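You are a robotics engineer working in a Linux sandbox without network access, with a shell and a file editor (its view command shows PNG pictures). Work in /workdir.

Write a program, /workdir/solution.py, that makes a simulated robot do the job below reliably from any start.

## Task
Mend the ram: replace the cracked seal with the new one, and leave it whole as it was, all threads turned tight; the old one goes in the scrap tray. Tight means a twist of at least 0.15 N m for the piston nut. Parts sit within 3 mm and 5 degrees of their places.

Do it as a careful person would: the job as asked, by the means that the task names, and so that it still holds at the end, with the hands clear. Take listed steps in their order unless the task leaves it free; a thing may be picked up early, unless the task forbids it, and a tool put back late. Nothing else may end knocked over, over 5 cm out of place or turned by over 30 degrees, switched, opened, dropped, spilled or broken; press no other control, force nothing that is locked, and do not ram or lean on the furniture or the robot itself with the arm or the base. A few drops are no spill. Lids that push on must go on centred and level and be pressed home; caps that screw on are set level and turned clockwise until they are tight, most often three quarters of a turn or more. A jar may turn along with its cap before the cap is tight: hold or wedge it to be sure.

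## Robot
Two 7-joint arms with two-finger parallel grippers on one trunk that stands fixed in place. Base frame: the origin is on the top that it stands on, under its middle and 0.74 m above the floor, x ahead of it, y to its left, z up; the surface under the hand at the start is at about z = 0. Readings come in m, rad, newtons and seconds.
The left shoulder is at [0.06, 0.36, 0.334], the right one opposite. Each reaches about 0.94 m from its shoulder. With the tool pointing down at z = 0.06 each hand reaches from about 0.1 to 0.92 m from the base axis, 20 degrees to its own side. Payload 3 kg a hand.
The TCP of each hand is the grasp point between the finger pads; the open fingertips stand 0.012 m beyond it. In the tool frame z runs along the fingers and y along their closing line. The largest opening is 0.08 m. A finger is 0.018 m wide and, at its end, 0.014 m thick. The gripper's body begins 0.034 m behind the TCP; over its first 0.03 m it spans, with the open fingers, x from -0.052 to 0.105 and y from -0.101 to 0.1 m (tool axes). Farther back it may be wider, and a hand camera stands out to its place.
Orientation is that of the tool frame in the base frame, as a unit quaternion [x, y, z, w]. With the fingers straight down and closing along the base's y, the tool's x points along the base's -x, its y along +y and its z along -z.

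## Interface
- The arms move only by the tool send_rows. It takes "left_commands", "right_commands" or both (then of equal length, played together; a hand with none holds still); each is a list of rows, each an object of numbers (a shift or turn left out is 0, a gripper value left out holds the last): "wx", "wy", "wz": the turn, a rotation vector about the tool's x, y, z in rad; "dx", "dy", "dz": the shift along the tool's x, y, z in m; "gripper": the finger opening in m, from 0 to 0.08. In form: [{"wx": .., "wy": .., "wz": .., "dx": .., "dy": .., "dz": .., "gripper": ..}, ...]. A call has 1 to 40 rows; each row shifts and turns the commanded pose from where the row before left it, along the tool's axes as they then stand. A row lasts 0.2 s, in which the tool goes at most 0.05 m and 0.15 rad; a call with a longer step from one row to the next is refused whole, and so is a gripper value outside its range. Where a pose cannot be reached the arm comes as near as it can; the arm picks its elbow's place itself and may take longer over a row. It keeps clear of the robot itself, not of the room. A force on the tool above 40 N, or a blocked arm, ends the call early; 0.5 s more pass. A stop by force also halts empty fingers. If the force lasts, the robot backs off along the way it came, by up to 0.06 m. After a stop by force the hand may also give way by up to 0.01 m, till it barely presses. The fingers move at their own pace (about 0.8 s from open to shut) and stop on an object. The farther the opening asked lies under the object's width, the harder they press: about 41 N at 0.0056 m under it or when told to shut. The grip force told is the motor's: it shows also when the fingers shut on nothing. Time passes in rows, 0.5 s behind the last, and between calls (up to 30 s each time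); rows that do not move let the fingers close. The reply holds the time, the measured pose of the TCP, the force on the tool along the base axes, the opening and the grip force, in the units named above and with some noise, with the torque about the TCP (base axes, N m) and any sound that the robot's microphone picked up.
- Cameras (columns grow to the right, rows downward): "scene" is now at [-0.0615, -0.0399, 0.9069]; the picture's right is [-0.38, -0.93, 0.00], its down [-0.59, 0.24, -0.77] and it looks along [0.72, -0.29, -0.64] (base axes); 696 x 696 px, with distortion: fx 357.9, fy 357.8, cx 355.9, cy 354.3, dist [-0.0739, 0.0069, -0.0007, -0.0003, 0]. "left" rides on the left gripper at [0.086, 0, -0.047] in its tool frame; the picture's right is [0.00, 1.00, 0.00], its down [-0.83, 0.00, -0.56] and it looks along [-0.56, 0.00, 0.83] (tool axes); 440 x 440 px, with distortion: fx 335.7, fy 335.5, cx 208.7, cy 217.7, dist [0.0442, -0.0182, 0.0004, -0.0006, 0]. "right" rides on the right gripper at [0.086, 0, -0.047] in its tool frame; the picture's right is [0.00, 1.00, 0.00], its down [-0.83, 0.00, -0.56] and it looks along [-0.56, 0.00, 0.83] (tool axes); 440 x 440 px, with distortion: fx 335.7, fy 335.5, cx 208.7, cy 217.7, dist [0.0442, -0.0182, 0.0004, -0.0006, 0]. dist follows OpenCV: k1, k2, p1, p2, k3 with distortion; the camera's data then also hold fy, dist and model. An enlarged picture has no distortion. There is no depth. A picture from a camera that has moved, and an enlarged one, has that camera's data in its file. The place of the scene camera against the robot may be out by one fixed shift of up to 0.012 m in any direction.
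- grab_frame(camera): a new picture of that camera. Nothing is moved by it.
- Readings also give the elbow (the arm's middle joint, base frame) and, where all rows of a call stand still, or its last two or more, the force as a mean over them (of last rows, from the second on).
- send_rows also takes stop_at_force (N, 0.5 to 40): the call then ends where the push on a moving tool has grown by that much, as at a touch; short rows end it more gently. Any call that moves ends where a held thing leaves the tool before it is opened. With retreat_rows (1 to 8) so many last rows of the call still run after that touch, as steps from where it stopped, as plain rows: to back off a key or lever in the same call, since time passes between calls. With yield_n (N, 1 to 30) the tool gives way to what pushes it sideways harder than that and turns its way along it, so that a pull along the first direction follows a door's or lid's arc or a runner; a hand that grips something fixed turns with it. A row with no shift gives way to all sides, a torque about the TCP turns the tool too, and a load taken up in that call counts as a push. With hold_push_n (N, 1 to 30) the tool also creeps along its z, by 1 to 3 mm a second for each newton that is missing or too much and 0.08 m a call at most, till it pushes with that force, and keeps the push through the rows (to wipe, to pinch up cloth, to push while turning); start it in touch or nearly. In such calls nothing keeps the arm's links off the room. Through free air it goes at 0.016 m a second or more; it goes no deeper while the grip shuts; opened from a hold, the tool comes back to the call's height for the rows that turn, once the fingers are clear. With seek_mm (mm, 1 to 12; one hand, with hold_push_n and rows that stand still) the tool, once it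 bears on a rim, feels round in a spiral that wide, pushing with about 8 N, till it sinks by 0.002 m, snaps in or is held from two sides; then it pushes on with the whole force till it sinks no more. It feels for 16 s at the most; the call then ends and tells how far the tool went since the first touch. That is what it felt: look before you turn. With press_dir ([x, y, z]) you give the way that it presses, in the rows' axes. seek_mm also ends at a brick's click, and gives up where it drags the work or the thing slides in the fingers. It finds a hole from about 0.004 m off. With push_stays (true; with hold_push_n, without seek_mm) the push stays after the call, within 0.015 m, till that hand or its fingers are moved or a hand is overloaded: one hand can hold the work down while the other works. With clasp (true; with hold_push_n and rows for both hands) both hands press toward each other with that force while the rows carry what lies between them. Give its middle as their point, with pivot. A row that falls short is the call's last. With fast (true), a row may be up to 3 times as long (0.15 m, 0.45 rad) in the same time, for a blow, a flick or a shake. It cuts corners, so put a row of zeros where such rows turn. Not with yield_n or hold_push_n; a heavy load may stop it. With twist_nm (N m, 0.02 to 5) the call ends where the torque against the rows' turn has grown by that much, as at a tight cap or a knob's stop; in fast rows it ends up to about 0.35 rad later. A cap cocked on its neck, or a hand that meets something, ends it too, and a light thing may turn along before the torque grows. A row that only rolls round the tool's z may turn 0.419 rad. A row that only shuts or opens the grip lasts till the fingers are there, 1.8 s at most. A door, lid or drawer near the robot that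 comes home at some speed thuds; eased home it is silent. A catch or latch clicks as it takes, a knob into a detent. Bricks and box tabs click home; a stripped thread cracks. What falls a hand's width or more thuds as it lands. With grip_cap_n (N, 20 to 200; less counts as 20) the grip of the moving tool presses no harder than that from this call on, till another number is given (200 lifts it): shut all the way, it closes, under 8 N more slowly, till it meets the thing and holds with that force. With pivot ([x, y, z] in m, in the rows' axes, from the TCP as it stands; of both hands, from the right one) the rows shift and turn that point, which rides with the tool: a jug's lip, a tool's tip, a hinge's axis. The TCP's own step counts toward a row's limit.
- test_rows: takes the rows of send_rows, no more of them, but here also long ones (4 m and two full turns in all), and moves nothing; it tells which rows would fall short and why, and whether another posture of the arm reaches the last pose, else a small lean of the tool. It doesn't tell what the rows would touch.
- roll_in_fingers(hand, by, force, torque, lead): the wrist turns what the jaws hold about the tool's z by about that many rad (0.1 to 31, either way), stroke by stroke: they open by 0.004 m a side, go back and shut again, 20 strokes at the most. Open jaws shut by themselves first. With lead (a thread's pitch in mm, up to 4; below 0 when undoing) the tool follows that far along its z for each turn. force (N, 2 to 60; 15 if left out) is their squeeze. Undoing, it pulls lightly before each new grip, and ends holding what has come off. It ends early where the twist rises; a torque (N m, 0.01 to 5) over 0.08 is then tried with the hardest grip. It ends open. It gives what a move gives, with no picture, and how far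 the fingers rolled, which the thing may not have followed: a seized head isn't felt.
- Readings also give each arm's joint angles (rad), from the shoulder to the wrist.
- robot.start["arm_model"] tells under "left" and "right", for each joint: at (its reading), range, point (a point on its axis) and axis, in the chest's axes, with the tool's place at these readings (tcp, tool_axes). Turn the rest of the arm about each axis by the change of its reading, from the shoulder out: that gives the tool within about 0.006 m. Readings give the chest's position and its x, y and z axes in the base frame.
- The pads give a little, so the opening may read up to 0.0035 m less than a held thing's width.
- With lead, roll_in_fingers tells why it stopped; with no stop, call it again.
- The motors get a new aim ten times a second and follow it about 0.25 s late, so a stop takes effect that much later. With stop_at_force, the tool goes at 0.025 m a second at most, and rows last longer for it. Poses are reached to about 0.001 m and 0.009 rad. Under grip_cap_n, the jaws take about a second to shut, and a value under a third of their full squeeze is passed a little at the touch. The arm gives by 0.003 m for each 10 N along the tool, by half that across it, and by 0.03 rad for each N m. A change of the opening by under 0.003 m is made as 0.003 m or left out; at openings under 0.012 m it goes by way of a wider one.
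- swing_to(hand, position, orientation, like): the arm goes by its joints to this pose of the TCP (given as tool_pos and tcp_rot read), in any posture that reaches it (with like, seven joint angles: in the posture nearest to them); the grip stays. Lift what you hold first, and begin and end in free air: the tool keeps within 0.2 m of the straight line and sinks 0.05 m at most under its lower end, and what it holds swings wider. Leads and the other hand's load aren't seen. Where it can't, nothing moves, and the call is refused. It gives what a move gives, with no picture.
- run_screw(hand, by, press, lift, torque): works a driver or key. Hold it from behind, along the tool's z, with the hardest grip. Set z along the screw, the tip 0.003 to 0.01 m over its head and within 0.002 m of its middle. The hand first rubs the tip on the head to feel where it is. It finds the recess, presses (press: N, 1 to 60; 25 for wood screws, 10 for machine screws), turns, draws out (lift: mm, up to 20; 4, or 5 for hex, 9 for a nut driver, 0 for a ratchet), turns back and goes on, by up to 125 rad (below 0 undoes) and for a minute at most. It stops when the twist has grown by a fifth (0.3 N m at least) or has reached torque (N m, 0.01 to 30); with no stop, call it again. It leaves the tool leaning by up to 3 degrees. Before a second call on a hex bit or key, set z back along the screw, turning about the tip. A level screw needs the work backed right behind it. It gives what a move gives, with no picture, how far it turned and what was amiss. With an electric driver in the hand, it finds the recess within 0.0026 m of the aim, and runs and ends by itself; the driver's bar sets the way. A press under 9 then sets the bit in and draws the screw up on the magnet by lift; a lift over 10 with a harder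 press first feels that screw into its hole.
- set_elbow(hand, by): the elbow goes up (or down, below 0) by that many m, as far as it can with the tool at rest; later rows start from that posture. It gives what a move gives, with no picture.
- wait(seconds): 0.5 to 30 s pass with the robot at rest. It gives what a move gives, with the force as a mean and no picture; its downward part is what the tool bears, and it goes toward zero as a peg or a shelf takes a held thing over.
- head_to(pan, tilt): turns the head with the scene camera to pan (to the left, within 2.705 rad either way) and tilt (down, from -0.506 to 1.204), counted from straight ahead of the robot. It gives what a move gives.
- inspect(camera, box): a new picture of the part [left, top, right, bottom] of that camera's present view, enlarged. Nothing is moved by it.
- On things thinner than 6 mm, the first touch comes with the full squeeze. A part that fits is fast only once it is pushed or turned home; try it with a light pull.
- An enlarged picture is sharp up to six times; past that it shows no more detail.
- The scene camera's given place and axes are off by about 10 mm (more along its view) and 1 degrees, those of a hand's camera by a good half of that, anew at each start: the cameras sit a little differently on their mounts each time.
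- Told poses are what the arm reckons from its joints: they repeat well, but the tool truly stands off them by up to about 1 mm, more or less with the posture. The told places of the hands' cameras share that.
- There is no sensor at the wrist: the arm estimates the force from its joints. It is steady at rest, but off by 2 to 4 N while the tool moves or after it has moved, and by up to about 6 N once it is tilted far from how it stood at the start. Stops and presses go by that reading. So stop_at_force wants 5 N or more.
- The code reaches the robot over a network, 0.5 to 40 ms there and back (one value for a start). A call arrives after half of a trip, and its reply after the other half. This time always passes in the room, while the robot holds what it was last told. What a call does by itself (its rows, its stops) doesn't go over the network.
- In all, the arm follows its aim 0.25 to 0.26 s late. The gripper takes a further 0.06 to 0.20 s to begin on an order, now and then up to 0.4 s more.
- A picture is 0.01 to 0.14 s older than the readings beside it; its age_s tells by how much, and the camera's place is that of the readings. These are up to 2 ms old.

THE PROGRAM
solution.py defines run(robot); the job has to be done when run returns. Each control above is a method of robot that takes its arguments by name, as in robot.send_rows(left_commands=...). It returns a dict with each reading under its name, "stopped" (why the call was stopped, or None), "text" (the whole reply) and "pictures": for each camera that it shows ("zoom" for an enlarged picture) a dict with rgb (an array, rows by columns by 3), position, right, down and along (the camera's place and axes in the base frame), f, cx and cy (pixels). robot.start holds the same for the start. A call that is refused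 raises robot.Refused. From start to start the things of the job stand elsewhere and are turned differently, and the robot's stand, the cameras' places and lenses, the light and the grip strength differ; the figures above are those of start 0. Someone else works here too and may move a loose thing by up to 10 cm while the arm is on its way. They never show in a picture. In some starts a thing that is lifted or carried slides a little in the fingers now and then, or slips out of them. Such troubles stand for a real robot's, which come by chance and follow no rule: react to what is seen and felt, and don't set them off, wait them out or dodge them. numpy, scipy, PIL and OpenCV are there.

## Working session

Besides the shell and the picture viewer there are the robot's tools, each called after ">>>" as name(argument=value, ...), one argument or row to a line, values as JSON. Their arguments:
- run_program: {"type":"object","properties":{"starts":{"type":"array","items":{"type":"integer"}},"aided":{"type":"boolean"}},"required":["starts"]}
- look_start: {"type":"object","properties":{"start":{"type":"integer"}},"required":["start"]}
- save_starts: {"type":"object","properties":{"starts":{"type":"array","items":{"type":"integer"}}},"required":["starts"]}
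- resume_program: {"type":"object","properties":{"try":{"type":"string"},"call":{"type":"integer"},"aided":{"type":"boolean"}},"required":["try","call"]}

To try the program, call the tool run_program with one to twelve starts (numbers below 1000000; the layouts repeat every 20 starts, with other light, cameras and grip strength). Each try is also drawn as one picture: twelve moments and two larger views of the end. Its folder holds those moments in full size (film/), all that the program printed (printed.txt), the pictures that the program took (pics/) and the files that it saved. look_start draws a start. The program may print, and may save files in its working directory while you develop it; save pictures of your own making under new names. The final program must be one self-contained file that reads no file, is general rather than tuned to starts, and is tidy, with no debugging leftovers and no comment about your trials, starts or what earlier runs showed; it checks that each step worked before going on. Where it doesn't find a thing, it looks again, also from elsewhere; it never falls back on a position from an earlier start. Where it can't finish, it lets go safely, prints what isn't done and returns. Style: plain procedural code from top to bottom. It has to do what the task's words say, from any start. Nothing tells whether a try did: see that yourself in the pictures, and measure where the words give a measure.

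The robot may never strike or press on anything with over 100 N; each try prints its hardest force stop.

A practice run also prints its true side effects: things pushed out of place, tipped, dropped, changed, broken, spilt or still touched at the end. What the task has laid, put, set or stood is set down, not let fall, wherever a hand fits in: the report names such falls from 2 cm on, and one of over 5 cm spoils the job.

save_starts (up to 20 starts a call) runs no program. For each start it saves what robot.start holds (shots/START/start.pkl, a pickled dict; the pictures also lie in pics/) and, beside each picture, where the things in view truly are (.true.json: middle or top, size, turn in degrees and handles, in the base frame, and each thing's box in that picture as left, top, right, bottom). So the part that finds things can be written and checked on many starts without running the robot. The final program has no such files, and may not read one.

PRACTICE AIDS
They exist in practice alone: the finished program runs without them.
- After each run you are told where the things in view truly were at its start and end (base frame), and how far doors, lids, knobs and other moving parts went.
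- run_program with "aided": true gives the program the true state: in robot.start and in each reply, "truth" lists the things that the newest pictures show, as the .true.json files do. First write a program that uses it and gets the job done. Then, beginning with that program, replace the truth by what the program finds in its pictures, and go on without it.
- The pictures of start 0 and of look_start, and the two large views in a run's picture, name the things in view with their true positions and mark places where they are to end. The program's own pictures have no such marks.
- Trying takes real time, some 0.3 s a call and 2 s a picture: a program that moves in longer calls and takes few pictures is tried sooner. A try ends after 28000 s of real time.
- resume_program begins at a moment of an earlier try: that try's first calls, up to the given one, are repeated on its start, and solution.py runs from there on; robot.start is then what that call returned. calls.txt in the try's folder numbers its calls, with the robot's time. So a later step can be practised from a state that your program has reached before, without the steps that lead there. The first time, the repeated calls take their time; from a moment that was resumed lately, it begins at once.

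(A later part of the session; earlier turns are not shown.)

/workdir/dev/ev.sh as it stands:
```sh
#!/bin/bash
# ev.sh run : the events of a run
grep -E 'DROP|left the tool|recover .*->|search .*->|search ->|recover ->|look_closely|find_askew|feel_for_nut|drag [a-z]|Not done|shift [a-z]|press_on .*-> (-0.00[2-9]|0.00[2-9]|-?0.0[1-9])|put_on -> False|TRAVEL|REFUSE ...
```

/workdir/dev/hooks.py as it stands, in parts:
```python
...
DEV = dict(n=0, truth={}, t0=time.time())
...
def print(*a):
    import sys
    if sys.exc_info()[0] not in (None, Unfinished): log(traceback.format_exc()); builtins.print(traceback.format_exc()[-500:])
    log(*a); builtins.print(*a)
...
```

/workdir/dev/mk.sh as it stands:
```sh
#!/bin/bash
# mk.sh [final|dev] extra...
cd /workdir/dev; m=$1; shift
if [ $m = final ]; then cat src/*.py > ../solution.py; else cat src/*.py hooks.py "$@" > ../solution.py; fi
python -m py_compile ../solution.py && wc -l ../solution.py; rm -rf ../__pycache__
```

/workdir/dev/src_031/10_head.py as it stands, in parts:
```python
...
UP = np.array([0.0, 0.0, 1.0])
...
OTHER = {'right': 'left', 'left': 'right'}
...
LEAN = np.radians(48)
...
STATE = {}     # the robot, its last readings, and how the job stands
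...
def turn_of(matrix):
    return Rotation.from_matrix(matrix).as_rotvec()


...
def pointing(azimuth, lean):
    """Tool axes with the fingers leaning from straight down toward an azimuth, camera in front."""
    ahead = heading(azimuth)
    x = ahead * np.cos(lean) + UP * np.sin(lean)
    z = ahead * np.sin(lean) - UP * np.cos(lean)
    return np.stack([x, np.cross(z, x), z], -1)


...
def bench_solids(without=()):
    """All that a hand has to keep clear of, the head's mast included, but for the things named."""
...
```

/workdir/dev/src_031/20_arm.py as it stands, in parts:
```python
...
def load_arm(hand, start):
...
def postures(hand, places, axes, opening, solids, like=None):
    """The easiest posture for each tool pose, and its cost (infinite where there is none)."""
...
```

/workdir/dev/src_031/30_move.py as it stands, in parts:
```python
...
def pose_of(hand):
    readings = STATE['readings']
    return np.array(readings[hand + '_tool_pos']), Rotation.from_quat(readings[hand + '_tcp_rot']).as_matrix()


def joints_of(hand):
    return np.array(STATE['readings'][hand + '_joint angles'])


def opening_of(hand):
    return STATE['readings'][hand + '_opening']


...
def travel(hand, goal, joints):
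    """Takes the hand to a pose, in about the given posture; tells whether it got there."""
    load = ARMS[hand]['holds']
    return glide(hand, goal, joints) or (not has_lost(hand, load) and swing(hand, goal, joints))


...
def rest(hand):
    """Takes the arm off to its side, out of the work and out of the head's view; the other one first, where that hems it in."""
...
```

View /workdir/v/a.png

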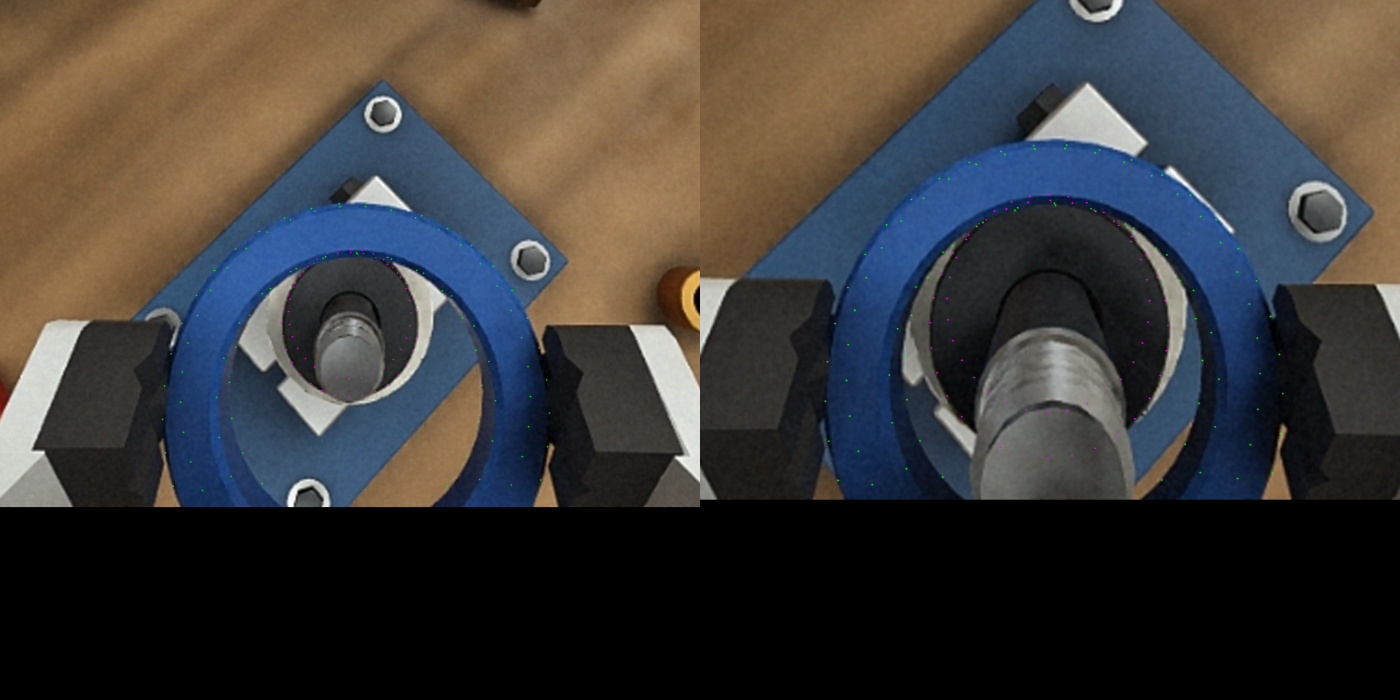

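```bash
cd /workdir && cat >> dev/hooks.py <<'E'
_settle, _move = settle, move
def move(hand, goal, step=0.03, **options):
    r = _move(hand, goal, step, **options)
    if 'errs' in DEV: DEV['errs'].append(np.r_[(pose_of(hand)[0] - DEV['goal'][0]) * 1000, 1000 * np.linalg.norm(turn_of(pose_of(hand)[1].T @ DEV['goal'][1]))])
    return r
def settle(hand, goal, within=0.0003):
    import sys
    DEV['goal'] = goal; DEV['errs'] = [np.r_[(pose_of(hand)[0] - goal[0]) * 1000, 1000 * np.linalg.norm(turn_of(pose_of(hand)[1].T @ goal[1]))]]
    _settle(hand, goal, within)
    with open('settle.txt', 'a') as f: builtins.print(STATE['readings']['time'], sys._getframe(1).f_code.co_name, hand, within, np.round(DEV.pop('errs'), 2).tolist(), file=f)
_send = send
def send(hand, rows, **options):
    import sys
    r = _send(hand, rows, **options)
    if sys._getframe(1).f_code.co_name == 'tighten':
        with open('tighten.txt', 'a') as f: builtins.print(STATE['readings']['time'], hand, STATE['readings'][hand + '_wrist_torque'], opening_of(hand), STATE['readings'][hand + '_grasp_force'], file=f)
    return r
E
dev/mk.sh dev; python - <<'E'
import glob,pickle,cv2,numpy as np
exec(open('/workdir/dev/off.py').read())
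import os
fs=sorted(glob.glob('/workdir/runs/031_start100/pics/*zoom.png'))
print(fs[:10])
E
```

```text
2245 ../solution.py
['/workdir/runs/031_start100/pics/008_zoom.png', '/workdir/runs/031_start100/pics/009_zoom.png', '/workdir/runs/031_start100/pics/012_zoom.png', '/workdir/runs/031_start100/pics/013_zoom.png', '/workdir/runs/031_start100/pics/062_zoom.png', '/workdir/runs/031_start100/pics/065_zoom.png', '/workdir/runs/031_start100/pics/066_zoom.png', '/workdir/runs/031_start100/pics/071_zoom.png', '/workdir/runs/031_start100/pics/373_zoom.png']
```

>>> run_program(
  starts=[202,205,208,210,214,216,217,218,204,224,213,211],
)

```text
start 202: the program ran to its end; ended at 1197 s after 647 calls; force stops 0; side effects: none; picture: runs/032_start202/film.png
truly, at the start (base frame, m): piston body middle [0.29, 0.0, 0.083], turned -90.0 degrees; new seal middle [0.294, 0.126, 0.005], turned 64.0 degrees; backing ring middle [0.29, 0.0, 0.095], turned -90.0 degrees; guide ring middle [0.29, 0.0, 0.102], turned -90.0 degrees; piston plate middle [0.29, 0.0, 0.112], turned -90.0 degrees; buffer ring middle [0.29, 0.0, 0.121], turned -90.0 degrees; cushion sleeve middle [0.29, 0.0, 0.135], turned -90.0 degrees; thick washer middle [0.29, 0.0, 0.148], turned -90.0 degrees; piston nut middle [0.29, 0.0, 0.157], turned -90.0 degrees; cracked seal middle [0.29, 0.0, 0.087], turned -90.0 degrees; ram scrap top [0.282, -0.245, 0.004], turned -78.0 degrees; leaflet middle [0.615, 0.119, 0.133], turned -88.0 degrees; ram tube middle [0.66, -0.44, 0.049], turned 0.0 degrees
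truly, at the end (base frame, m): piston body middle [0.29, 0.0, 0.083], turned -91.0 degrees; guide ring middle [0.29, 0.0, 0.072], turned -91.0 degrees; backing ring middle [0.29, 0.0, 0.079], turned -91.0 degrees; new seal middle [0.29, 0.0, 0.087], turned 15.0 degrees; backing ring middle [0.29, 0.0, 0.095], turned -90.0 degrees; guide ring middle [0.289, 0.001, 0.102], turned -90.0 degrees; piston plate middle [0.29, 0.0, 0.111], turned -31.0 degrees; buffer ring middle [0.29, 0.0, 0.121], turned -151.0 degrees; cushion sleeve middle [0.29, 0.0, 0.135], turned -31.0 degrees; thick washer middle [0.29, 0.0, 0.148], turned -137.0 degrees; piston nut middle [0.29, 0.0, 0.157], turned 132.0 degrees; cracked seal middle [0.273, -0.247, 0.009], turned -115.0 degrees; ram scrap top [0.277, -0.247, 0.004], turned -77.0 degrees; piston middle [0.21, -1.04, 0.036], turned -90.0 degrees; piston middle [0.21, -1.08, 0.036], turned -90.0 degrees; piston middle [0.25, -1.06, 0.036], turned -90.0 degrees
The ram is whole again, with the new seal; the cracked one lies in the scrap tray.

start 205: the program ran to its end; ended at 1205 s after 649 calls; force stops 0; side effects: none; picture: runs/032_start205/film.png
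truly, at the start (base frame, m): guide ring middle [0.29, -0.2, 0.072], turned -90.0 degrees; new seal middle [0.354, -0.066, 0.005], turned -140.0 degrees; backing ring middle [0.29, -0.2, 0.095], turned -90.0 degrees; guide ring middle [0.29, -0.2, 0.102], turned -90.0 degrees; piston plate middle [0.29, -0.2, 0.112], turned -90.0 degrees; buffer ring middle [0.29, -0.2, 0.121], turned -90.0 degrees; cushion sleeve middle [0.29, -0.2, 0.135], turned -90.0 degrees; thick washer middle [0.29, -0.2, 0.148], turned -90.0 degrees; piston nut middle [0.29, -0.2, 0.157], turned -90.0 degrees; cracked seal middle [0.29, -0.2, 0.087], turned -90.0 degrees; ram scrap top [0.407, -0.482, 0.004], turned -66.0 degrees; leaflet middle [0.59, -0.112, 0.133], turned -85.0 degrees; scrap tray middle [0.407, -0.482, 0.016], turned -66.0 degrees
truly, at the end (base frame, m): piston body middle [0.29, -0.2, 0.083], turned -91.0 degrees; guide ring middle [0.29, -0.2, 0.072], turned -91.0 degrees; backing ring middle [0.29, -0.2, 0.079], turned -91.0 degrees; new seal middle [0.29, -0.2, 0.087], turned -171.0 degrees; backing ring middle [0.291, -0.2, 0.095], turned 105.0 degrees; guide ring middle [0.29, -0.2, 0.102], turned 27.0 degrees; piston plate middle [0.29, -0.2, 0.111], turned -134.0 degrees; buffer ring middle [0.29, -0.2, 0.121], turned -60.0 degrees; cushion sleeve middle [0.29, -0.2, 0.135], turned 134.0 degrees; thick washer middle [0.29, -0.2, 0.148], turned -91.0 degrees; piston nut middle [0.29, -0.2, 0.157], turned -108.0 degrees; cracked seal middle [0.406, -0.482, 0.009], turned 69.0 degrees; ram scrap top [0.407, -0.482, 0.004], turned -66.0 degrees
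The ram is whole again, with the new seal; the cracked one lies in the scrap tray.

start 208: the program ran to its end; ended at 1142 s after 612 calls; force stops 0; side effects: none; picture: runs/032_start208/film.png
truly, at the start (base frame, m): guide ring middle [0.276, -0.219, 0.072], turned -45.0 degrees; new seal middle [0.298, -0.079, 0.005], turned 129.0 degrees; guide ring middle [0.276, -0.219, 0.102], turned -45.0 degrees; piston plate middle [0.276, -0.219, 0.112], turned -45.0 degrees; buffer ring middle [0.276, -0.219, 0.121], turned -45.0 degrees; cushion sleeve middle [0.276, -0.219, 0.135], turned -45.0 degrees; thick washer middle [0.276, -0.219, 0.148], turned -45.0 degrees; piston nut middle [0.276, -0.219, 0.157], turned -45.0 degrees; cracked seal middle [0.276, -0.219, 0.087], turned -45.0 degrees; ram scrap top [0.56, -0.454, 0.004], turned -54.0 degrees; leaflet middle [0.48, 0.045, 0.133], turned -38.0 degrees
truly, at the end (base frame, m): piston body middle [0.276, -0.22, 0.083], turned -46.0 degrees; guide ring middle [0.276, -0.219, 0.072], turned -45.0 degrees; backing ring middle [0.276, -0.219, 0.079], turned -45.0 degrees; new seal middle [0.276, -0.219, 0.087], turned 39.0 degrees; backing ring middle [0.275, -0.22, 0.095], turned -18.0 degrees; guide ring middle [0.276, -0.22, 0.102], turned -48.0 degrees; piston plate middle [0.276, -0.219, 0.111], turned -61.0 degrees; buffer ring middle [0.276, -0.22, 0.121], turned -46.0 degrees; cushion sleeve middle [0.275, -0.219, 0.135], turned -46.0 degrees; thick washer middle [0.276, -0.219, 0.148], turned -47.0 degrees; piston nut middle [0.276, -0.219, 0.157], turned -66.0 degrees; cracked seal middle [0.56, -0.454, 0.009], turned -51.0 degrees; ram scrap top [0.56, -0.454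, 0.004], turned -54.0 degrees
The ram is whole again, with the new seal; the cracked one lies in the scrap tray.

start 210: the program ran to its end; ended at 1262 s after 689 calls; force stops 0; side effects: none; picture: runs/032_start210/film.png
truly, at the start (base frame, m): new seal middle [0.246, 0.005, 0.014], turned 107.0 degrees; backing ring middle [0.29, -0.2, 0.095], turned -90.0 degrees; guide ring middle [0.29, -0.2, 0.102], turned -90.0 degrees; piston plate middle [0.29, -0.2, 0.112], turned -90.0 degrees; buffer ring middle [0.29, -0.2, 0.121], turned -90.0 degrees; cushion sleeve middle [0.29, -0.2, 0.135], turned -90.0 degrees; thick washer middle [0.29, -0.2, 0.148], turned -90.0 degrees; piston nut middle [0.29, -0.2, 0.157], turned -90.0 degrees; cracked seal middle [0.29, -0.2, 0.087], turned -90.0 degrees; ram scrap top [0.393, -0.555, 0.004], turned -119.0 degrees; leaflet middle [0.508, -0.026, 0.133], turned -94.0 degrees; scrap tray middle [0.393, -0.555, 0.016], turned -119.0 degrees; seal block middle [0.283, -0.031, 0.008], turned -103.0 degrees; ram tube middle [0.66, -0.64, 0.049], turned 0.0 degrees
truly, at the end (base frame, m): piston body middle [0.29, -0.2, 0.083], turned -91.0 degrees; guide ring middle [0.29, -0.2, 0.072], turned -91.0 degrees; backing ring middle [0.29, -0.2, 0.079], turned -91.0 degrees; new seal middle [0.29, -0.2, 0.087], turned -171.0 degrees; backing ring middle [0.29, -0.199, 0.095], turned 17.0 degrees; guide ring middle [0.29, -0.199, 0.102], turned -104.0 degrees; piston plate middle [0.29, -0.2, 0.111], turned 29.0 degrees; buffer ring middle [0.29, -0.2, 0.121], turned -92.0 degrees; cushion sleeve middle [0.29, -0.2, 0.135], turned 13.0 degrees; thick washer middle [0.29, -0.2, 0.148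], turned -152.0 degrees; piston nut middle [0.29, -0.2, 0.157], turned -53.0 degrees; cracked seal middle [0.403, -0.562, 0.009], turned 45.0 degrees; ram scrap top [0.393, -0.555, 0.004], turned -119.0 degrees
The ram is whole again, with the new seal; the cracked one lies in the scrap tray.

start 214: the program ran to its end; ended at 1249 s after 685 calls; force stops 0; side effects: none; picture: runs/032_start214/film.png
truly, at the start (base frame, m): new seal middle [0.077, -0.1, 0.014], turned -2.0 degrees; guide ring middle [0.276, -0.148, 0.102], turned -45.0 degrees; piston plate middle [0.276, -0.148, 0.112], turned -45.0 degrees; buffer ring middle [0.276, -0.148, 0.121], turned -45.0 degrees; cushion sleeve middle [0.276, -0.148, 0.135], turned -45.0 degrees; thick washer middle [0.276, -0.148, 0.148], turned -45.0 degrees; piston nut middle [0.276, -0.148, 0.157], turned -45.0 degrees; cracked seal middle [0.276, -0.148, 0.087], turned -45.0 degrees; ram scrap top [0.499, -0.397, 0.004], turned -52.0 degrees; leaflet middle [0.385, 0.148, 0.133], turned -37.0 degrees; scrap tray middle [0.499, -0.397, 0.016], turned -52.0 degrees; ram tube middle [0.848, -0.198, 0.049], turned 45.0 degrees
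truly, at the end (base frame, m): piston body middle [0.276, -0.149, 0.083], turned -45.0 degrees; guide ring middle [0.276, -0.149, 0.072], turned -45.0 degrees; backing ring middle [0.276, -0.149, 0.079], turned -45.0 degrees; new seal middle [0.276, -0.149, 0.087], turned 34.0 degrees; backing ring middle [0.276, -0.149, 0.095], turned -108.0 degrees; guide ring middle [0.276, -0.149, 0.102], turned -72.0 degrees; piston plate middle [0.276, -0.148, 0.111], turned -60.0 degrees; buffer ring middle [0.276, -0.148, 0.121], turned -46.0 degrees; cushion sleeve middle [0.276, -0.148, 0.135], turned 179.0 degrees; thick washer middle [0.276, -0.149, 0.148], turned -48.0 degrees; piston nut middle [0.276, -0.148, 0.157], turned 116.0 degrees; cracked seal middle [0.51, -0.39, 0.009], turned 5.0 degrees; ram scrap top [0.499, -0.397, 0.004], turned -52.0 degrees
The ram is whole again, with the new seal; the cracked one lies in the scrap tray.

start 216: the program ran to its end; ended at 1243 s after 664 calls; force stops 0; side effects: none; picture: runs/032_start216/film.png
truly, at the start (base frame, m): new seal middle [0.171, 0.009, 0.013], turned -69.0 degrees; guide ring middle [0.276, -0.148, 0.102], turned -45.0 degrees; piston plate middle [0.276, -0.148, 0.112], turned -45.0 degrees; buffer ring middle [0.276, -0.148, 0.121], turned -45.0 degrees; thick washer middle [0.276, -0.148, 0.148], turned -45.0 degrees; piston nut middle [0.276, -0.148, 0.157], turned -45.0 degrees; cracked seal middle [0.276, -0.148, 0.087], turned -45.0 degrees; ram scrap top [0.357, -0.368, 0.004], turned -48.0 degrees; scrap tray middle [0.357, -0.368, 0.016], turned -48.0 degrees; leaflet middle [0.4, 0.089, 0.133], turned -32.0 degrees
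truly, at the end (base frame, m): piston body middle [0.276, -0.149, 0.083], turned -46.0 degrees; guide ring middle [0.276, -0.148, 0.072], turned -46.0 degrees; backing ring middle [0.276, -0.148, 0.079], turned -46.0 degrees; new seal middle [0.276, -0.149, 0.087], turned -27.0 degrees; backing ring middle [0.275, -0.149, 0.095], turned 63.0 degrees; guide ring middle [0.276, -0.148, 0.102], turned 130.0 degrees; piston plate middle [0.276, -0.148, 0.111], turned -90.0 degrees; buffer ring middle [0.275, -0.148, 0.121], turned -31.0 degrees; cushion sleeve middle [0.276, -0.149, 0.135], turned 29.0 degrees; thick washer middle [0.276, -0.148, 0.148], turned -48.0 degrees; piston nut middle [0.276, -0.148, 0.157], turned -69.0 degrees; cracked seal middle [0.356, -0.369, 0.009], turned -21.0 degrees; ram scrap top [0.357, -0.368, 0.004], turned -48.0 degrees
The ram is whole again, with the new seal; the cracked one lies in the scrap tray.

start 217: the program ran to its end; ended at 1256 s after 654 calls; force stops 0; side effects: none; picture: runs/032_start217/film.png
truly, at the start (base frame, m): piston body middle [0.276, -0.219, 0.083], turned -45.0 degrees; new seal middle [0.154, -0.076, 0.013], turned -59.0 degrees; backing ring middle [0.276, -0.219, 0.095], turned -45.0 degrees; guide ring middle [0.276, -0.219, 0.102], turned -45.0 degrees; piston plate middle [0.276, -0.219, 0.112], turned -45.0 degrees; buffer ring middle [0.276, -0.219, 0.121], turned -45.0 degrees; cushion sleeve middle [0.276, -0.219, 0.135], turned -45.0 degrees; thick washer middle [0.276, -0.219, 0.148], turned -45.0 degrees; piston nut middle [0.276, -0.219, 0.157], turned -45.0 degrees; cracked seal middle [0.276, -0.219, 0.087], turned -45.0 degrees; ram scrap top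 [0.355, -0.476, 0.004], turned -12.0 degrees; leaflet middle [0.425, -0.005, 0.133], turned -29.0 degrees; scrap tray middle [0.355, -0.476, 0.016], turned -12.0 degrees
truly, at the end (base frame, m): piston body middle [0.275, -0.219, 0.083], turned -44.0 degrees; guide ring middle [0.276, -0.219, 0.072], turned -44.0 degrees; backing ring middle [0.276, -0.219, 0.079], turned -44.0 degrees; new seal middle [0.276, -0.22, 0.087], turned -96.0 degrees; backing ring middle [0.276, -0.219, 0.095], turned -74.0 degrees; guide ring middle [0.275, -0.22, 0.102], turned -44.0 degrees; piston plate middle [0.276, -0.219, 0.111], turned -60.0 degrees; buffer ring middle [0.276, -0.219, 0.121], turned -76.0 degrees; cushion sleeve middle [0.276, -0.22, 0.135], turned -137.0 degrees; thick washer middle [0.276, -0.22, 0.148], turned -47.0 degrees; piston nut middle [0.276, -0.219, 0.157], turned -64.0 degrees; cracked seal middle [0.356, -0.475, 0.009], turned 86.0 degrees; ram scrap top [0.355, -0.476, 0.004], turned -12.0 degrees
The ram is whole again, with the new seal; the cracked one lies in the scrap tray.

start 218: the program ran to its end; ended at 1237 s after 659 calls; force stops 0; side effects: none; picture: runs/032_start218/film.png
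truly, at the start (base frame, m): guide ring middle [0.29, 0.1, 0.072], turned -90.0 degrees; new seal middle [0.397, 0.284, 0.012], turned 90.0 degrees; backing ring middle [0.29, 0.1, 0.095], turned -90.0 degrees; guide ring middle [0.29, 0.1, 0.102], turned -90.0 degrees; piston plate middle [0.29, 0.1, 0.112], turned -90.0 degrees; buffer ring middle [0.29, 0.1, 0.121], turned -90.0 degrees; cushion sleeve middle [0.29, 0.1, 0.135], turned -90.0 degrees; thick washer middle [0.29, 0.1, 0.148], turned -90.0 degrees; piston nut middle [0.29, 0.1, 0.157], turned -90.0 degrees; cracked seal middle [0.29, 0.1, 0.087], turned -90.0 degrees; ram scrap top [0.173, -0.146, 0.004], turned -71.0 degrees; leaflet middle [0.606, 0.061, 0.133], turned -89.0 degrees; seal block middle [0.351, 0.25, 0.008], turned -60.0 degrees
truly, at the end (base frame, m): piston body middle [0.29, 0.1, 0.083], turned -92.0 degrees; guide ring middle [0.29, 0.1, 0.072], turned -92.0 degrees; new seal middle [0.29, 0.1, 0.087], turned 35.0 degrees; backing ring middle [0.289, 0.1, 0.095], turned -109.0 degrees; guide ring middle [0.289, 0.101, 0.102], turned -70.0 degrees; piston plate middle [0.29, 0.1, 0.111], turned -105.0 degrees; buffer ring middle [0.291, 0.1, 0.121], turned -91.0 degrees; cushion sleeve middle [0.29, 0.1, 0.135], turned -76.0 degrees; thick washer middle [0.29, 0.1, 0.148], turned 73.0 degrees; piston nut middle [0.29, 0.1, 0.157], turned -111.0 degrees; cracked seal middle [0.173, -0.146, 0.009], turned 154.0 degrees; ram scrap top [0.173, -0.146, 0.004], turned -71.0 degrees; piston middle [0.21, -0.94, 0.036], turned -90.0 degrees; piston middle [0.21, -0.98, 0.036], turned -90.0 degrees; piston middle [0.25, -0.96, 0.036], turned -90.0 degrees; piston middle [0.21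, -1.02, 0.036], turned -90.0 degrees
The ram is whole again, with the new seal; the cracked one lies in the scrap tray.

start 204: the program ran to its end; ended at 1324 s after 717 calls; force stops 0; side effects: none; picture: runs/032_start204/film.png
truly, at the start (base frame, m): new seal middle [0.054, -0.139, 0.016], turned -122.0 degrees; guide ring middle [0.276, -0.219, 0.102], turned -45.0 degrees; piston plate middle [0.276, -0.219, 0.112], turned -45.0 degrees; buffer ring middle [0.276, -0.219, 0.121], turned -45.0 degrees; thick washer middle [0.276, -0.219, 0.148], turned -45.0 degrees; piston nut middle [0.276, -0.219, 0.157], turned -45.0 degrees; cracked seal middle [0.276, -0.219, 0.087], turned -45.0 degrees; ram scrap top [0.392, -0.535, 0.004], turned -48.0 degrees; leaflet middle [0.428, -0.026, 0.133], turned -58.0 degrees; scrap tray middle [0.392, -0.535, 0.016], turned -48.0 degrees
truly, at the end (base frame, m): piston body middle [0.275, -0.219, 0.083], turned -46.0 degrees; guide ring middle [0.276, -0.219, 0.072], turned -46.0 degrees; backing ring middle [0.276, -0.219, 0.079], turned -46.0 degrees; new seal middle [0.275, -0.22, 0.087], turned -133.0 degrees; backing ring middle [0.275, -0.219, 0.095], turned -45.0 degrees; guide ring middle [0.275, -0.22, 0.102], turned -123.0 degrees; piston plate middle [0.276, -0.219, 0.112], turned 59.0 degrees; buffer ring middle [0.276, -0.219, 0.121], turned 31.0 degrees; cushion sleeve middle [0.276, -0.22, 0.135], turned -76.0 degrees; thick washer middle [0.275, -0.219, 0.148], turned -2.0 degrees; piston nut middle [0.276, -0.219, 0.157], turned -60.0 degrees; cracked seal middle [0.401, -0.526, 0.009], turned -117.0 degrees; ram scrap top [0.392, -0.535, 0.004], turned -48.0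 degrees
The ram is whole again, with the new seal; the cracked one lies in the scrap tray.

start 224: the program ran to its end; ended at 1361 s after 763 calls; force stops 0; side effects: none; picture: runs/032_start224/film.png
truly, at the start (base frame, m): piston body middle [0.276, -0.219, 0.083], turned -45.0 degrees; guide ring middle [0.276, -0.219, 0.072], turned -45.0 degrees; backing ring middle [0.276, -0.219, 0.079], turned -45.0 degrees; new seal middle [0.054, -0.139, 0.016], turned -122.0 degrees; backing ring middle [0.276, -0.219, 0.095], turned -45.0 degrees; guide ring middle [0.276, -0.219, 0.102], turned -45.0 degrees; piston plate middle [0.276, -0.219, 0.112], turned -45.0 degrees; buffer ring middle [0.276, -0.219, 0.121], turned -45.0 degrees; cushion sleeve middle [0.276, -0.219, 0.135], turned -45.0 degrees; thick washer middle [0.276, -0.219, 0.148], turned -45.0 degrees; piston nut middle [0.276, -0.219, 0.157], turned -45.0 degrees; cracked seal middle [0.276, -0.219, 0.087], turned -45.0 degrees; ram scrap top [0.392, -0.535, 0.004], turned -48.0 degrees; leaflet middle [0.428, -0.026, 0.133], turned -58.0 degrees; scrap tray middle [0.392, -0.535, 0.016], turned -48.0 degrees
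truly, at the end (base frame, m): piston body middle [0.276, -0.219, 0.083], turned -45.0 degrees; guide ring middle [0.276, -0.218, 0.072], turned -44.0 degrees; backing ring middle [0.276, -0.218, 0.079], turned -44.0 degrees; new seal middle [0.276, -0.219, 0.087], turned -32.0 degrees; backing ring middle [0.276, -0.219, 0.095], turned -45.0 degrees; guide ring middle [0.276, -0.219, 0.102], turned 30.0 degrees; piston plate middle [0.275, -0.219, 0.111], turned 60.0 degrees; buffer ring middle [0.276, -0.219, 0.121], turned -30.0 degrees; cushion sleeve middle [0.276, -0.22, 0.135], turned -75.0 degrees; thick washer middle [0.276, -0.22, 0.148], turned -1.0 degrees; piston nut middle [0.276, -0.219, 0.157], turned -63.0 degrees; cracked seal middle [0.392, -0.538, 0.009], turned -176.0 degrees; ram scrap top [0.392, -0.535, 0.004], turned -48.0 degrees
The ram is whole again, with the new seal; the cracked one lies in the scrap tray.

start 213: the program ran to its end; ended at 1206 s after 633 calls; force stops 0; side effects: none; picture: runs/032_start213/film.png
truly, at the start (base frame, m): piston body middle [0.55, -0.06, 0.083], turned 0.0 degrees; guide ring middle [0.55, -0.06, 0.072], turned 0.0 degrees; backing ring middle [0.55, -0.06, 0.079], turned 0.0 degrees; new seal middle [0.467, -0.046, 0.014], turned -32.0 degrees; backing ring middle [0.55, -0.06, 0.095], turned 0.0 degrees; guide ring middle [0.55, -0.06, 0.102], turned 0.0 degrees; piston plate middle [0.55, -0.06, 0.112], turned 0.0 degrees; buffer ring middle [0.55, -0.06, 0.121], turned 0.0 degrees; cushion sleeve middle [0.55, -0.06, 0.135], turned 0.0 degrees; thick washer middle [0.55, -0.06, 0.148], turned 0.0 degrees; piston nut middle [0.55, -0.06, 0.157], turned 0.0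 degrees; cracked seal middle [0.55, -0.06, 0.087], turned 0.0 degrees; ram scrap top [0.765, -0.038, 0.004], turned 39.0 degrees; leaflet middle [0.393, 0.273, 0.133], turned 0.0 degrees
truly, at the end (base frame, m): piston body middle [0.55, -0.06, 0.083], turned 0.0 degrees; guide ring middle [0.55, -0.06, 0.072], turned 1.0 degrees; backing ring middle [0.55, -0.06, 0.079], turned 1.0 degrees; new seal middle [0.55, -0.06, 0.087], turned -66.0 degrees; backing ring middle [0.55, -0.061, 0.095], turned -74.0 degrees; guide ring middle [0.549, -0.061, 0.102], turned 26.0 degrees; piston plate middle [0.55, -0.06, 0.111], turned -16.0 degrees; buffer ring middle [0.55, -0.06, 0.121], turned 14.0 degrees; cushion sleeve middle [0.55, -0.06, 0.135], turned -15.0 degrees; thick washer middle [0.55, -0.06, 0.148], turned -152.0 degrees; piston nut middle [0.55, -0.06, 0.157], turned -20.0 degrees; cracked seal middle [0.765, -0.036, 0.009], turned -43.0 degrees; ram scrap top [0.765, -0.038, 0.004], turned 39.0 degrees
The ram is whole again, with the new seal; the cracked one lies in the scrap tray.

start 211: the program ran to its end; ended at 1240 s after 665 calls; force stops 0; side effects: none; picture: runs/032_start211/film.png
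truly, at the start (base frame, m): guide ring middle [0.276, -0.148, 0.072], turned -45.0 degrees; new seal middle [0.131, -0.006, 0.015], turned 128.0 degrees; backing ring middle [0.276, -0.148, 0.095], turned -45.0 degrees; guide ring middle [0.276, -0.148, 0.102], turned -45.0 degrees; piston plate middle [0.276, -0.148, 0.112], turned -45.0 degrees; buffer ring middle [0.276, -0.148, 0.121], turned -45.0 degrees; cushion sleeve middle [0.276, -0.148, 0.135], turned -45.0 degrees; thick washer middle [0.276, -0.148, 0.148], turned -45.0 degrees; piston nut middle [0.276, -0.148, 0.157], turned -45.0 degrees; cracked seal middle [0.276, -0.148, 0.087], turned -45.0 degrees; ram scrap top [0.434, -0.341, 0.004], turned -15.0 degrees; leaflet middle [0.433, 0.038, 0.133], turned -26.0 degrees; scrap tray middle [0.434, -0.341, 0.016], turned -15.0 degrees
truly, at the end (base frame, m): piston body middle [0.276, -0.148, 0.083], turned -44.0 degrees; guide ring middle [0.276, -0.149, 0.072], turned -43.0 degrees; backing ring middle [0.276, -0.149, 0.079], turned -43.0 degrees; new seal middle [0.276, -0.148, 0.087], turned 161.0 degrees; backing ring middle [0.276, -0.148, 0.095], turned -77.0 degrees; guide ring middle [0.276, -0.148, 0.102], turned 64.0 degrees; piston plate middle [0.275, -0.148, 0.111], turned 120.0 degrees; buffer ring middle [0.276, -0.148, 0.121], turned 30.0 degrees; cushion sleeve middle [0.276, -0.149, 0.135], turned -46.0 degrees; thick washer middle [0.276, -0.149, 0.148], turned -95.0 degrees; piston nut middle [0.276, -0.148, 0.157], turned -3.0 degrees; cracked seal middle [0.436, -0.341, 0.009], turned 178.0 degrees; ram scrap top [0.434, -0.341, 0.004], turned -15.0 degrees
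The ram is whole again, with the new seal; the cracked one lies in the scrap tray.
```

```bash
cd /workdir && python - <<'E'
import glob,numpy as np
np.set_printoptions(precision=2,suppress=True,linewidth=200)
rows=[]
for f in sorted(glob.glob('runs/032_start*/settle.txt')):
    for l in open(f):
        a=l.split(' ',4); rows.append((f.split('/')[1],a[1],float(a[3]),np.array(eval(a[4]))))
for tag in ('line_up','close_on','press_on','pull_off'):
    R=[r for r in rows if r[1]==tag]
    fin=np.array([np.linalg.norm(r[3][-1,:2]) for r in R]); n=np.array([len(r[3])-1 for r in R])
    print(tag,len(R),'steps',np.bincount(n),'final xy pct',np.percentile(fin,[50,75,90,97,100]), 'first',np.percentile([np.linalg.norm(r[3][0,:2]) for r in R],[50,90,100]))
R=[r for r in rows if r[1]=='line_up' and len(r[3])==5]
R.sort(key=lambda r:-np.linalg.norm(r[3][-1,:2]))
for r in R[:10]: print(r[0],' '.join(str(x) for x in r[3]))
# regression: change in error against the error before
X=[];Y=[]
for r in rows:
    e=r[3][:,:3]
    for k in range(len(e)-1): X.append(e[k]);Y.append(e[k+1])
X=np.array(X).ravel();Y=np.array(Y).ravel()
for lo,hi in ((0,.1),(.1,.2),(.2,.3),(.3,.5),(.5,.8),(.8,2)):
    m=(abs(X)>=lo)&(abs(X)<hi); s=np.sign(X[m]); print(lo,hi,m.sum(),'mean before',abs(X[m]).mean().round(2),'after',(Y[m]*s).mean().round(2),'sd',(Y[m]*s).std().round(2))
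E
for r in runs/032_start*; do echo $r; awk '{print $5,$6}' $r/tighten.txt | tr '\n' ' ' | tr -d ']'; echo; done
```

```text
line_up 169 steps [  4   5   2   3 155] final xy pct [0.41 0.64 0.88 1.12 1.44] first [0.49 0.95 1.43]
close_on 232 steps [ 25  13  18   8 168] final xy pct [0.36 0.55 0.78 0.99 1.08] first [0.49 0.8  1.57]
press_on 168 steps [67 78 11  4  8] final xy pct [0.3  0.41 0.53 0.81 0.98] first [0.05 0.5  0.94]
pull_off 12 steps [ 0  0  0  2 10] final xy pct [0.45 0.71 0.77 0.85 0.89] first [0.45 0.91 1.05]
032_start210 [ 0.05 -0.47 -0.4   3.81] [0.05 0.33 0.7  7.54] [-0.25  0.33 -0.5   8.75] [-0.15  0.43 -0.6   4.7 ] [ 0.45 -1.37  0.1   7.01]
032_start210 [0.28 0.44 0.13 5.74] [-0.22 -0.56 -0.07  6.86] [0.38 0.44 0.03 5.74] [-1.42 -0.36 -0.67  5.82] [ 1.28  0.44  0.63 11.29]
032_start213 [-0.24 -0.33  0.36 10.9 ] [ 0.06  0.17 -0.54  8.17] [0.06 0.57 0.36 4.2 ] [0.06 0.57 0.26 4.2 ] [ 0.66 -1.03  0.36  6.96]
032_start214 [-0.41 -0.8   0.56  5.79] [-0.21  0.1   0.56  6.96] [ 0.79 -0.2  -0.44  6.16] [-0.51  0.   -0.54  6.17] [-0.21  1.2   0.36  5.64]
032_start210 [ 0.59 -0.11 -0.37  7.53] [-0.41 -0.01 -0.37  4.58] [ 0.39 -0.01  0.43  6.64] [-0.01  0.39  0.03  6.42] [-0.51 -1.01 -0.27  5.04]
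032_start213 [-0.29  0.37  0.1   5.68] [ 0.41 -0.33  0.2   8.19] [-0.59  0.27 -0.    3.95] [ 0.71  0.17 -0.5   5.68] [-0.99 -0.53  0.7   5.68]
032_start204 [ 0.27 -0.03 -0.37  3.69] [ 0.27 -0.03 -0.27  5.26] [0.07 0.17 0.83 8.05] [ 0.27 -0.03 -0.47  6.21] [-1.03 -0.43  0.73  8.43]
032_start217 [-0.05 -0.53 -0.02  5.44] [-0.05 -0.53 -0.12  6.17] [-0.15  0.77 -0.12  5.44] [-0.35 -0.43  0.88  8.36] [ 1.05  0.27 -0.22  5.44]
032_start211 [-0.43  0.11 -0.72  1.24] [-0.73 -0.09  0.38  1.24] [ 0.47 -0.29  0.28  1.24] [ 0.37 -0.39  0.28  1.24] [-0.23  1.01 -0.52 11.14]
032_start218 [-0.1  -0.19  0.44  1.81] [-0.1  -0.19  0.34  1.81] [-0.2  -0.19 -0.86  1.81] [ 0.7  -0.49  0.44  1.81] [0.1  1.01 0.14 8.22]
0 0.1 944 mean before 0.04 after -0.01 sd 0.25
0.1 0.2 762 mean before 0.14 after -0.0 sd 0.31
0.2 0.3 708 mean before 0.24 after -0.03 sd 0.38
0.3 0.5 1074 mean before 0.38 after -0.13 sd 0.45
0.5 0.8 893 mean before 0.61 after -0.27 sd 0.37
0.8 2 254 mean before 0.93 after -0.39 sd 0.26
runs/032_start202
0.51 0.0185 0.62 0.0187 0.46 0.0195 0.27 0.02 
runs/032_start204
0.26 0.0191 0.23 0.0196 0.12 0.0202 
runs/032_start205
0.3 0.0185 0.28 0.0189 0.23 0.0196 
runs/032_start208
0.35 0.0185 0.45 0.0187 0.45 0.0195 0.26 0.02 
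runs/032_start210
0.67 0.0184 0.78 0.0184 0.75 0.0184 0.76 0.0192 0.51 0.02 
runs/032_start211
0.42 0.0185 0.41 0.0195 0.38 0.0201 
runs/032_start213
0.72 0.0184 0.5 0.0191 0.51 0.0196 
runs/032_start214
0.65 0.0185 0.61 0.0189 0.65 0.0196 
runs/032_start216
0.29 0.0184 0.56 0.0184 0.6 0.0187 0.51 0.0194 0.41 0.0202 
runs/032_start217
0.14 0.0186 0.3 0.0186 0.31 0.0194 
runs/032_start218
0.5 0.0182 0.79 0.0186 0.64 0.0195 
runs/032_start224
0.58 0.0185 0.47 0.019 0.4 0.0196 
```

```bash
cd /workdir && for r in runs/032_start*; do echo $r $(grep -c REPOSTURE $r/log.txt) rep $(grep -c 'left the tool' $r/log.txt) slips $(grep -c 'blocked' $r/log.txt) blocked $(grep -c 'thud' $r/log.txt) thud $(grep -c 'REFUSED' $r/log.txt) refused; dev/ev.sh $(basename $r) | grep -v 'look_closely\|recover'; done; grep -h roll_in runs/032_start202/log.txt | cut -c1-260
```

```text
runs/032_start202 0 rep 1 slips 0 blocked 1 thud 0 refused
[331.9] #98 NATURAL
[350.2] feel_for_nut <left c0.4 az60 l0 [0.290 0.001 0.165]> ([0.290 0.001 0. ] tilt0) -> False
[948.2] shift piston nut (left 0.000) @568
runs/032_start204 1 rep 0 slips 0 blocked 0 thud 0 refused
[109.6] shift new seal (left 0.837) @73
[880.9] shift buffer ring (left 0.837) @493
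[917.7] pick -> None
[917.7] shift buffer ring (left 0.837) @517
runs/032_start205 0 rep 0 slips 0 blocked 0 thud 0 refused
runs/032_start208 0 rep 0 slips 0 blocked 0 thud 0 refused
runs/032_start210 1 rep 2 slips 0 blocked 1 thud 0 refused
[108.6] shift new seal (left 0.837) @79
[149.9] #100 NATURAL
[395.4] #146 NATURAL
runs/032_start211 0 rep 0 slips 0 blocked 0 thud 0 refused
[120.0] shift new seal (left 0.837) @78
runs/032_start213 0 rep 0 slips 0 blocked 0 thud 0 refused
[113.0] shift new seal (right 0.837) @68
runs/032_start214 0 rep 1 slips 0 blocked 0 thud 0 refused
[116.4] shift new seal (left 0.837) @84
[664.1] #337 NATURAL
runs/032_start216 0 rep 1 slips 0 blocked 0 thud 0 refused
[118.9] shift new seal (left 0.837) @70
[723.6] #379 NATURAL
[747.5] pick -> None
runs/032_start217 0 rep 0 slips 0 blocked 0 thud 0 refused
[111.6] shift new seal (left 0.837) @77
runs/032_start218 0 rep 0 slips 0 blocked 0 thud 0 refused
[124.6] shift new seal (right 0.837) @76
runs/032_start224 0 rep 0 slips 0 blocked 0 thud 0 refused
[107.5] shift new seal (left 0.837) @75
[141.5] pick -> None
[141.5] shift new seal (left 0.837) @99
[827.9] shift guide ring (left 0.837) @469
[1067.9] shift thick washer (left 0.837) @643
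[ 210.6]    #91 roll_in_fingers: fingers rolled: -15.359 | strokes: 6 p[ 0.2897 -0.0002  0.1692] q7 1.67 op0.0295 
[ 281.4]    #92 roll_in_fingers: fingers rolled: -15.708 | strokes: 6 p[ 0.2899 -0.0002  0.1734] q7 1.63 op0.0295 
[ 324.1]    #93 roll_in_fingers: fingers rolled: -9.425 | strokes: 4 | stopped: it has come off its thread and is still held p[0.2904 0.0006 0.1812] q7 1.61 op0.0185 
[1051.1]    #613 roll_in_fingers: fingers rolled: 13.998 | strokes: 6 p[ 0.2896 -0.      0.1717] q7 -1.53 op0.0297 
[1101.3]    #614 roll_in_fingers: fingers rolled: 13.998 | strokes: 6 p[0.2896 0.0002 0.1674] q7 -2.96 op0.0297 
[1154.1]    #615 roll_in_fingers: fingers rolled: 9.844 | strokes: 6 | stopped: the twist at the wrist rose to the torque asked for p[ 0.2899 -0.0003  0.165 ] q7 -0.24 op0.0297 
```

```bash
cd /workdir && cat > dev/x_tmp.py <<'E'
def run(robot):
    STATE.update({'robot': robot, 'readings': robot.start, 'on rod': [], 'hand': {}, 'above': 0.0, 'kept free': [], 'random': np.random.default_rng(0)})
    for hand in OTHER: load_arm(hand, robot.start)
    rest('right'); h = 'left'; out = {}
    goal = np.array([0.35, -0.1, 0.4]), pointing(np.array(np.radians(165)), LEAN)
    j, c = postures(h, goal[0][None], goal[1][None], 0.08, bench_solids())
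    builtins.print(travel(h, goal, j[0]), pose_of(h)[0])
    def rec(): return np.r_[pose_of(h)[0], turn_of(pose_of(h)[1] @ goal[1].T), joints_of(h)]
    def step(v, n=1): _send(h, [dict(zip(('dx', 'dy', 'dz'), map(float, np.array(v) @ goal[1])))] * n + [{}]); return rec()
    for k, v in enumerate(np.eye(3)):
        out[f'small{k}'] = np.array([rec()] + [step(v * 0.0002) for _ in range(20)] + [step(-v * 0.0002) for _ in range(20)])
    out['down'] = np.array([rec()] + [step(-UP * 0.002, 2) for _ in range(15)] + [step(UP * 0.002, 2) for _ in range(15)])
    out['still'] = np.array([step(UP * 0) for _ in range(5)])
    pickle.dump(out, open('steps.pkl', 'wb'))
E
dev/mk.sh dev x_tmp.py
```

```text
2259 ../solution.py
```

>>> run_program(
  starts=[5],
  aided=true,
)

```text
start 5: the program ran to its end; ended at 154 s after 159 calls; force stops 0; side effects: none; picture: runs/033_start5/film.png
truly, at the start (base frame, m): piston body middle [0.29, -0.2, 0.083], turned -90.0 degrees; guide ring middle [0.29, -0.2, 0.072], turned -90.0 degrees; backing ring middle [0.29, -0.2, 0.079], turned -90.0 degrees; new seal middle [0.354, -0.066, 0.005], turned -140.0 degrees; backing ring middle [0.29, -0.2, 0.095], turned -90.0 degrees; guide ring middle [0.29, -0.2, 0.102], turned -90.0 degrees; piston plate middle [0.29, -0.2, 0.112], turned -90.0 degrees; buffer ring middle [0.29, -0.2, 0.121], turned -90.0 degrees; cushion sleeve middle [0.29, -0.2, 0.135], turned -90.0 degrees; thick washer middle [0.29, -0.2, 0.148], turned -90.0 degrees; piston nut middle [0.29, -0.2, 0.157], turned -90.0 degrees; cracked seal middle [0.29, -0.2, 0.087], turned -90.0 degrees; ram scrap top [0.407, -0.482, 0.004], turned -66.0 degrees; leaflet middle [0.59, -0.112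, 0.133], turned -85.0 degrees; scrap tray middle [0.407, -0.482, 0.016], turned -66.0 degrees
truly, at the end (base frame, m): guide ring middle [0.29, -0.2, 0.072], turned -90.0 degrees; new seal middle [0.354, -0.066, 0.005], turned -140.0 degrees; backing ring middle [0.29, -0.2, 0.095], turned -90.0 degrees; guide ring middle [0.29, -0.2, 0.102], turned -90.0 degrees; piston plate middle [0.29, -0.2, 0.112], turned -90.0 degrees; buffer ring middle [0.29, -0.2, 0.121], turned -90.0 degrees; cushion sleeve middle [0.29, -0.2, 0.135], turned -90.0 degrees; thick washer middle [0.29, -0.2, 0.148], turned -90.0 degrees; piston nut middle [0.29, -0.2, 0.157], turned -90.0 degrees; cracked seal middle [0.29, -0.2, 0.087], turned -90.0 degrees; ram scrap top [0.407, -0.482, 0.004], turned -66.0 degrees; leaflet middle [0.59, -0.112, 0.133], turned -85.0 degrees; seal block middle [0.237, 0.052, 0.008], turned -105.0 degrees
True [ 0.3497 -0.099   0.4006]
```

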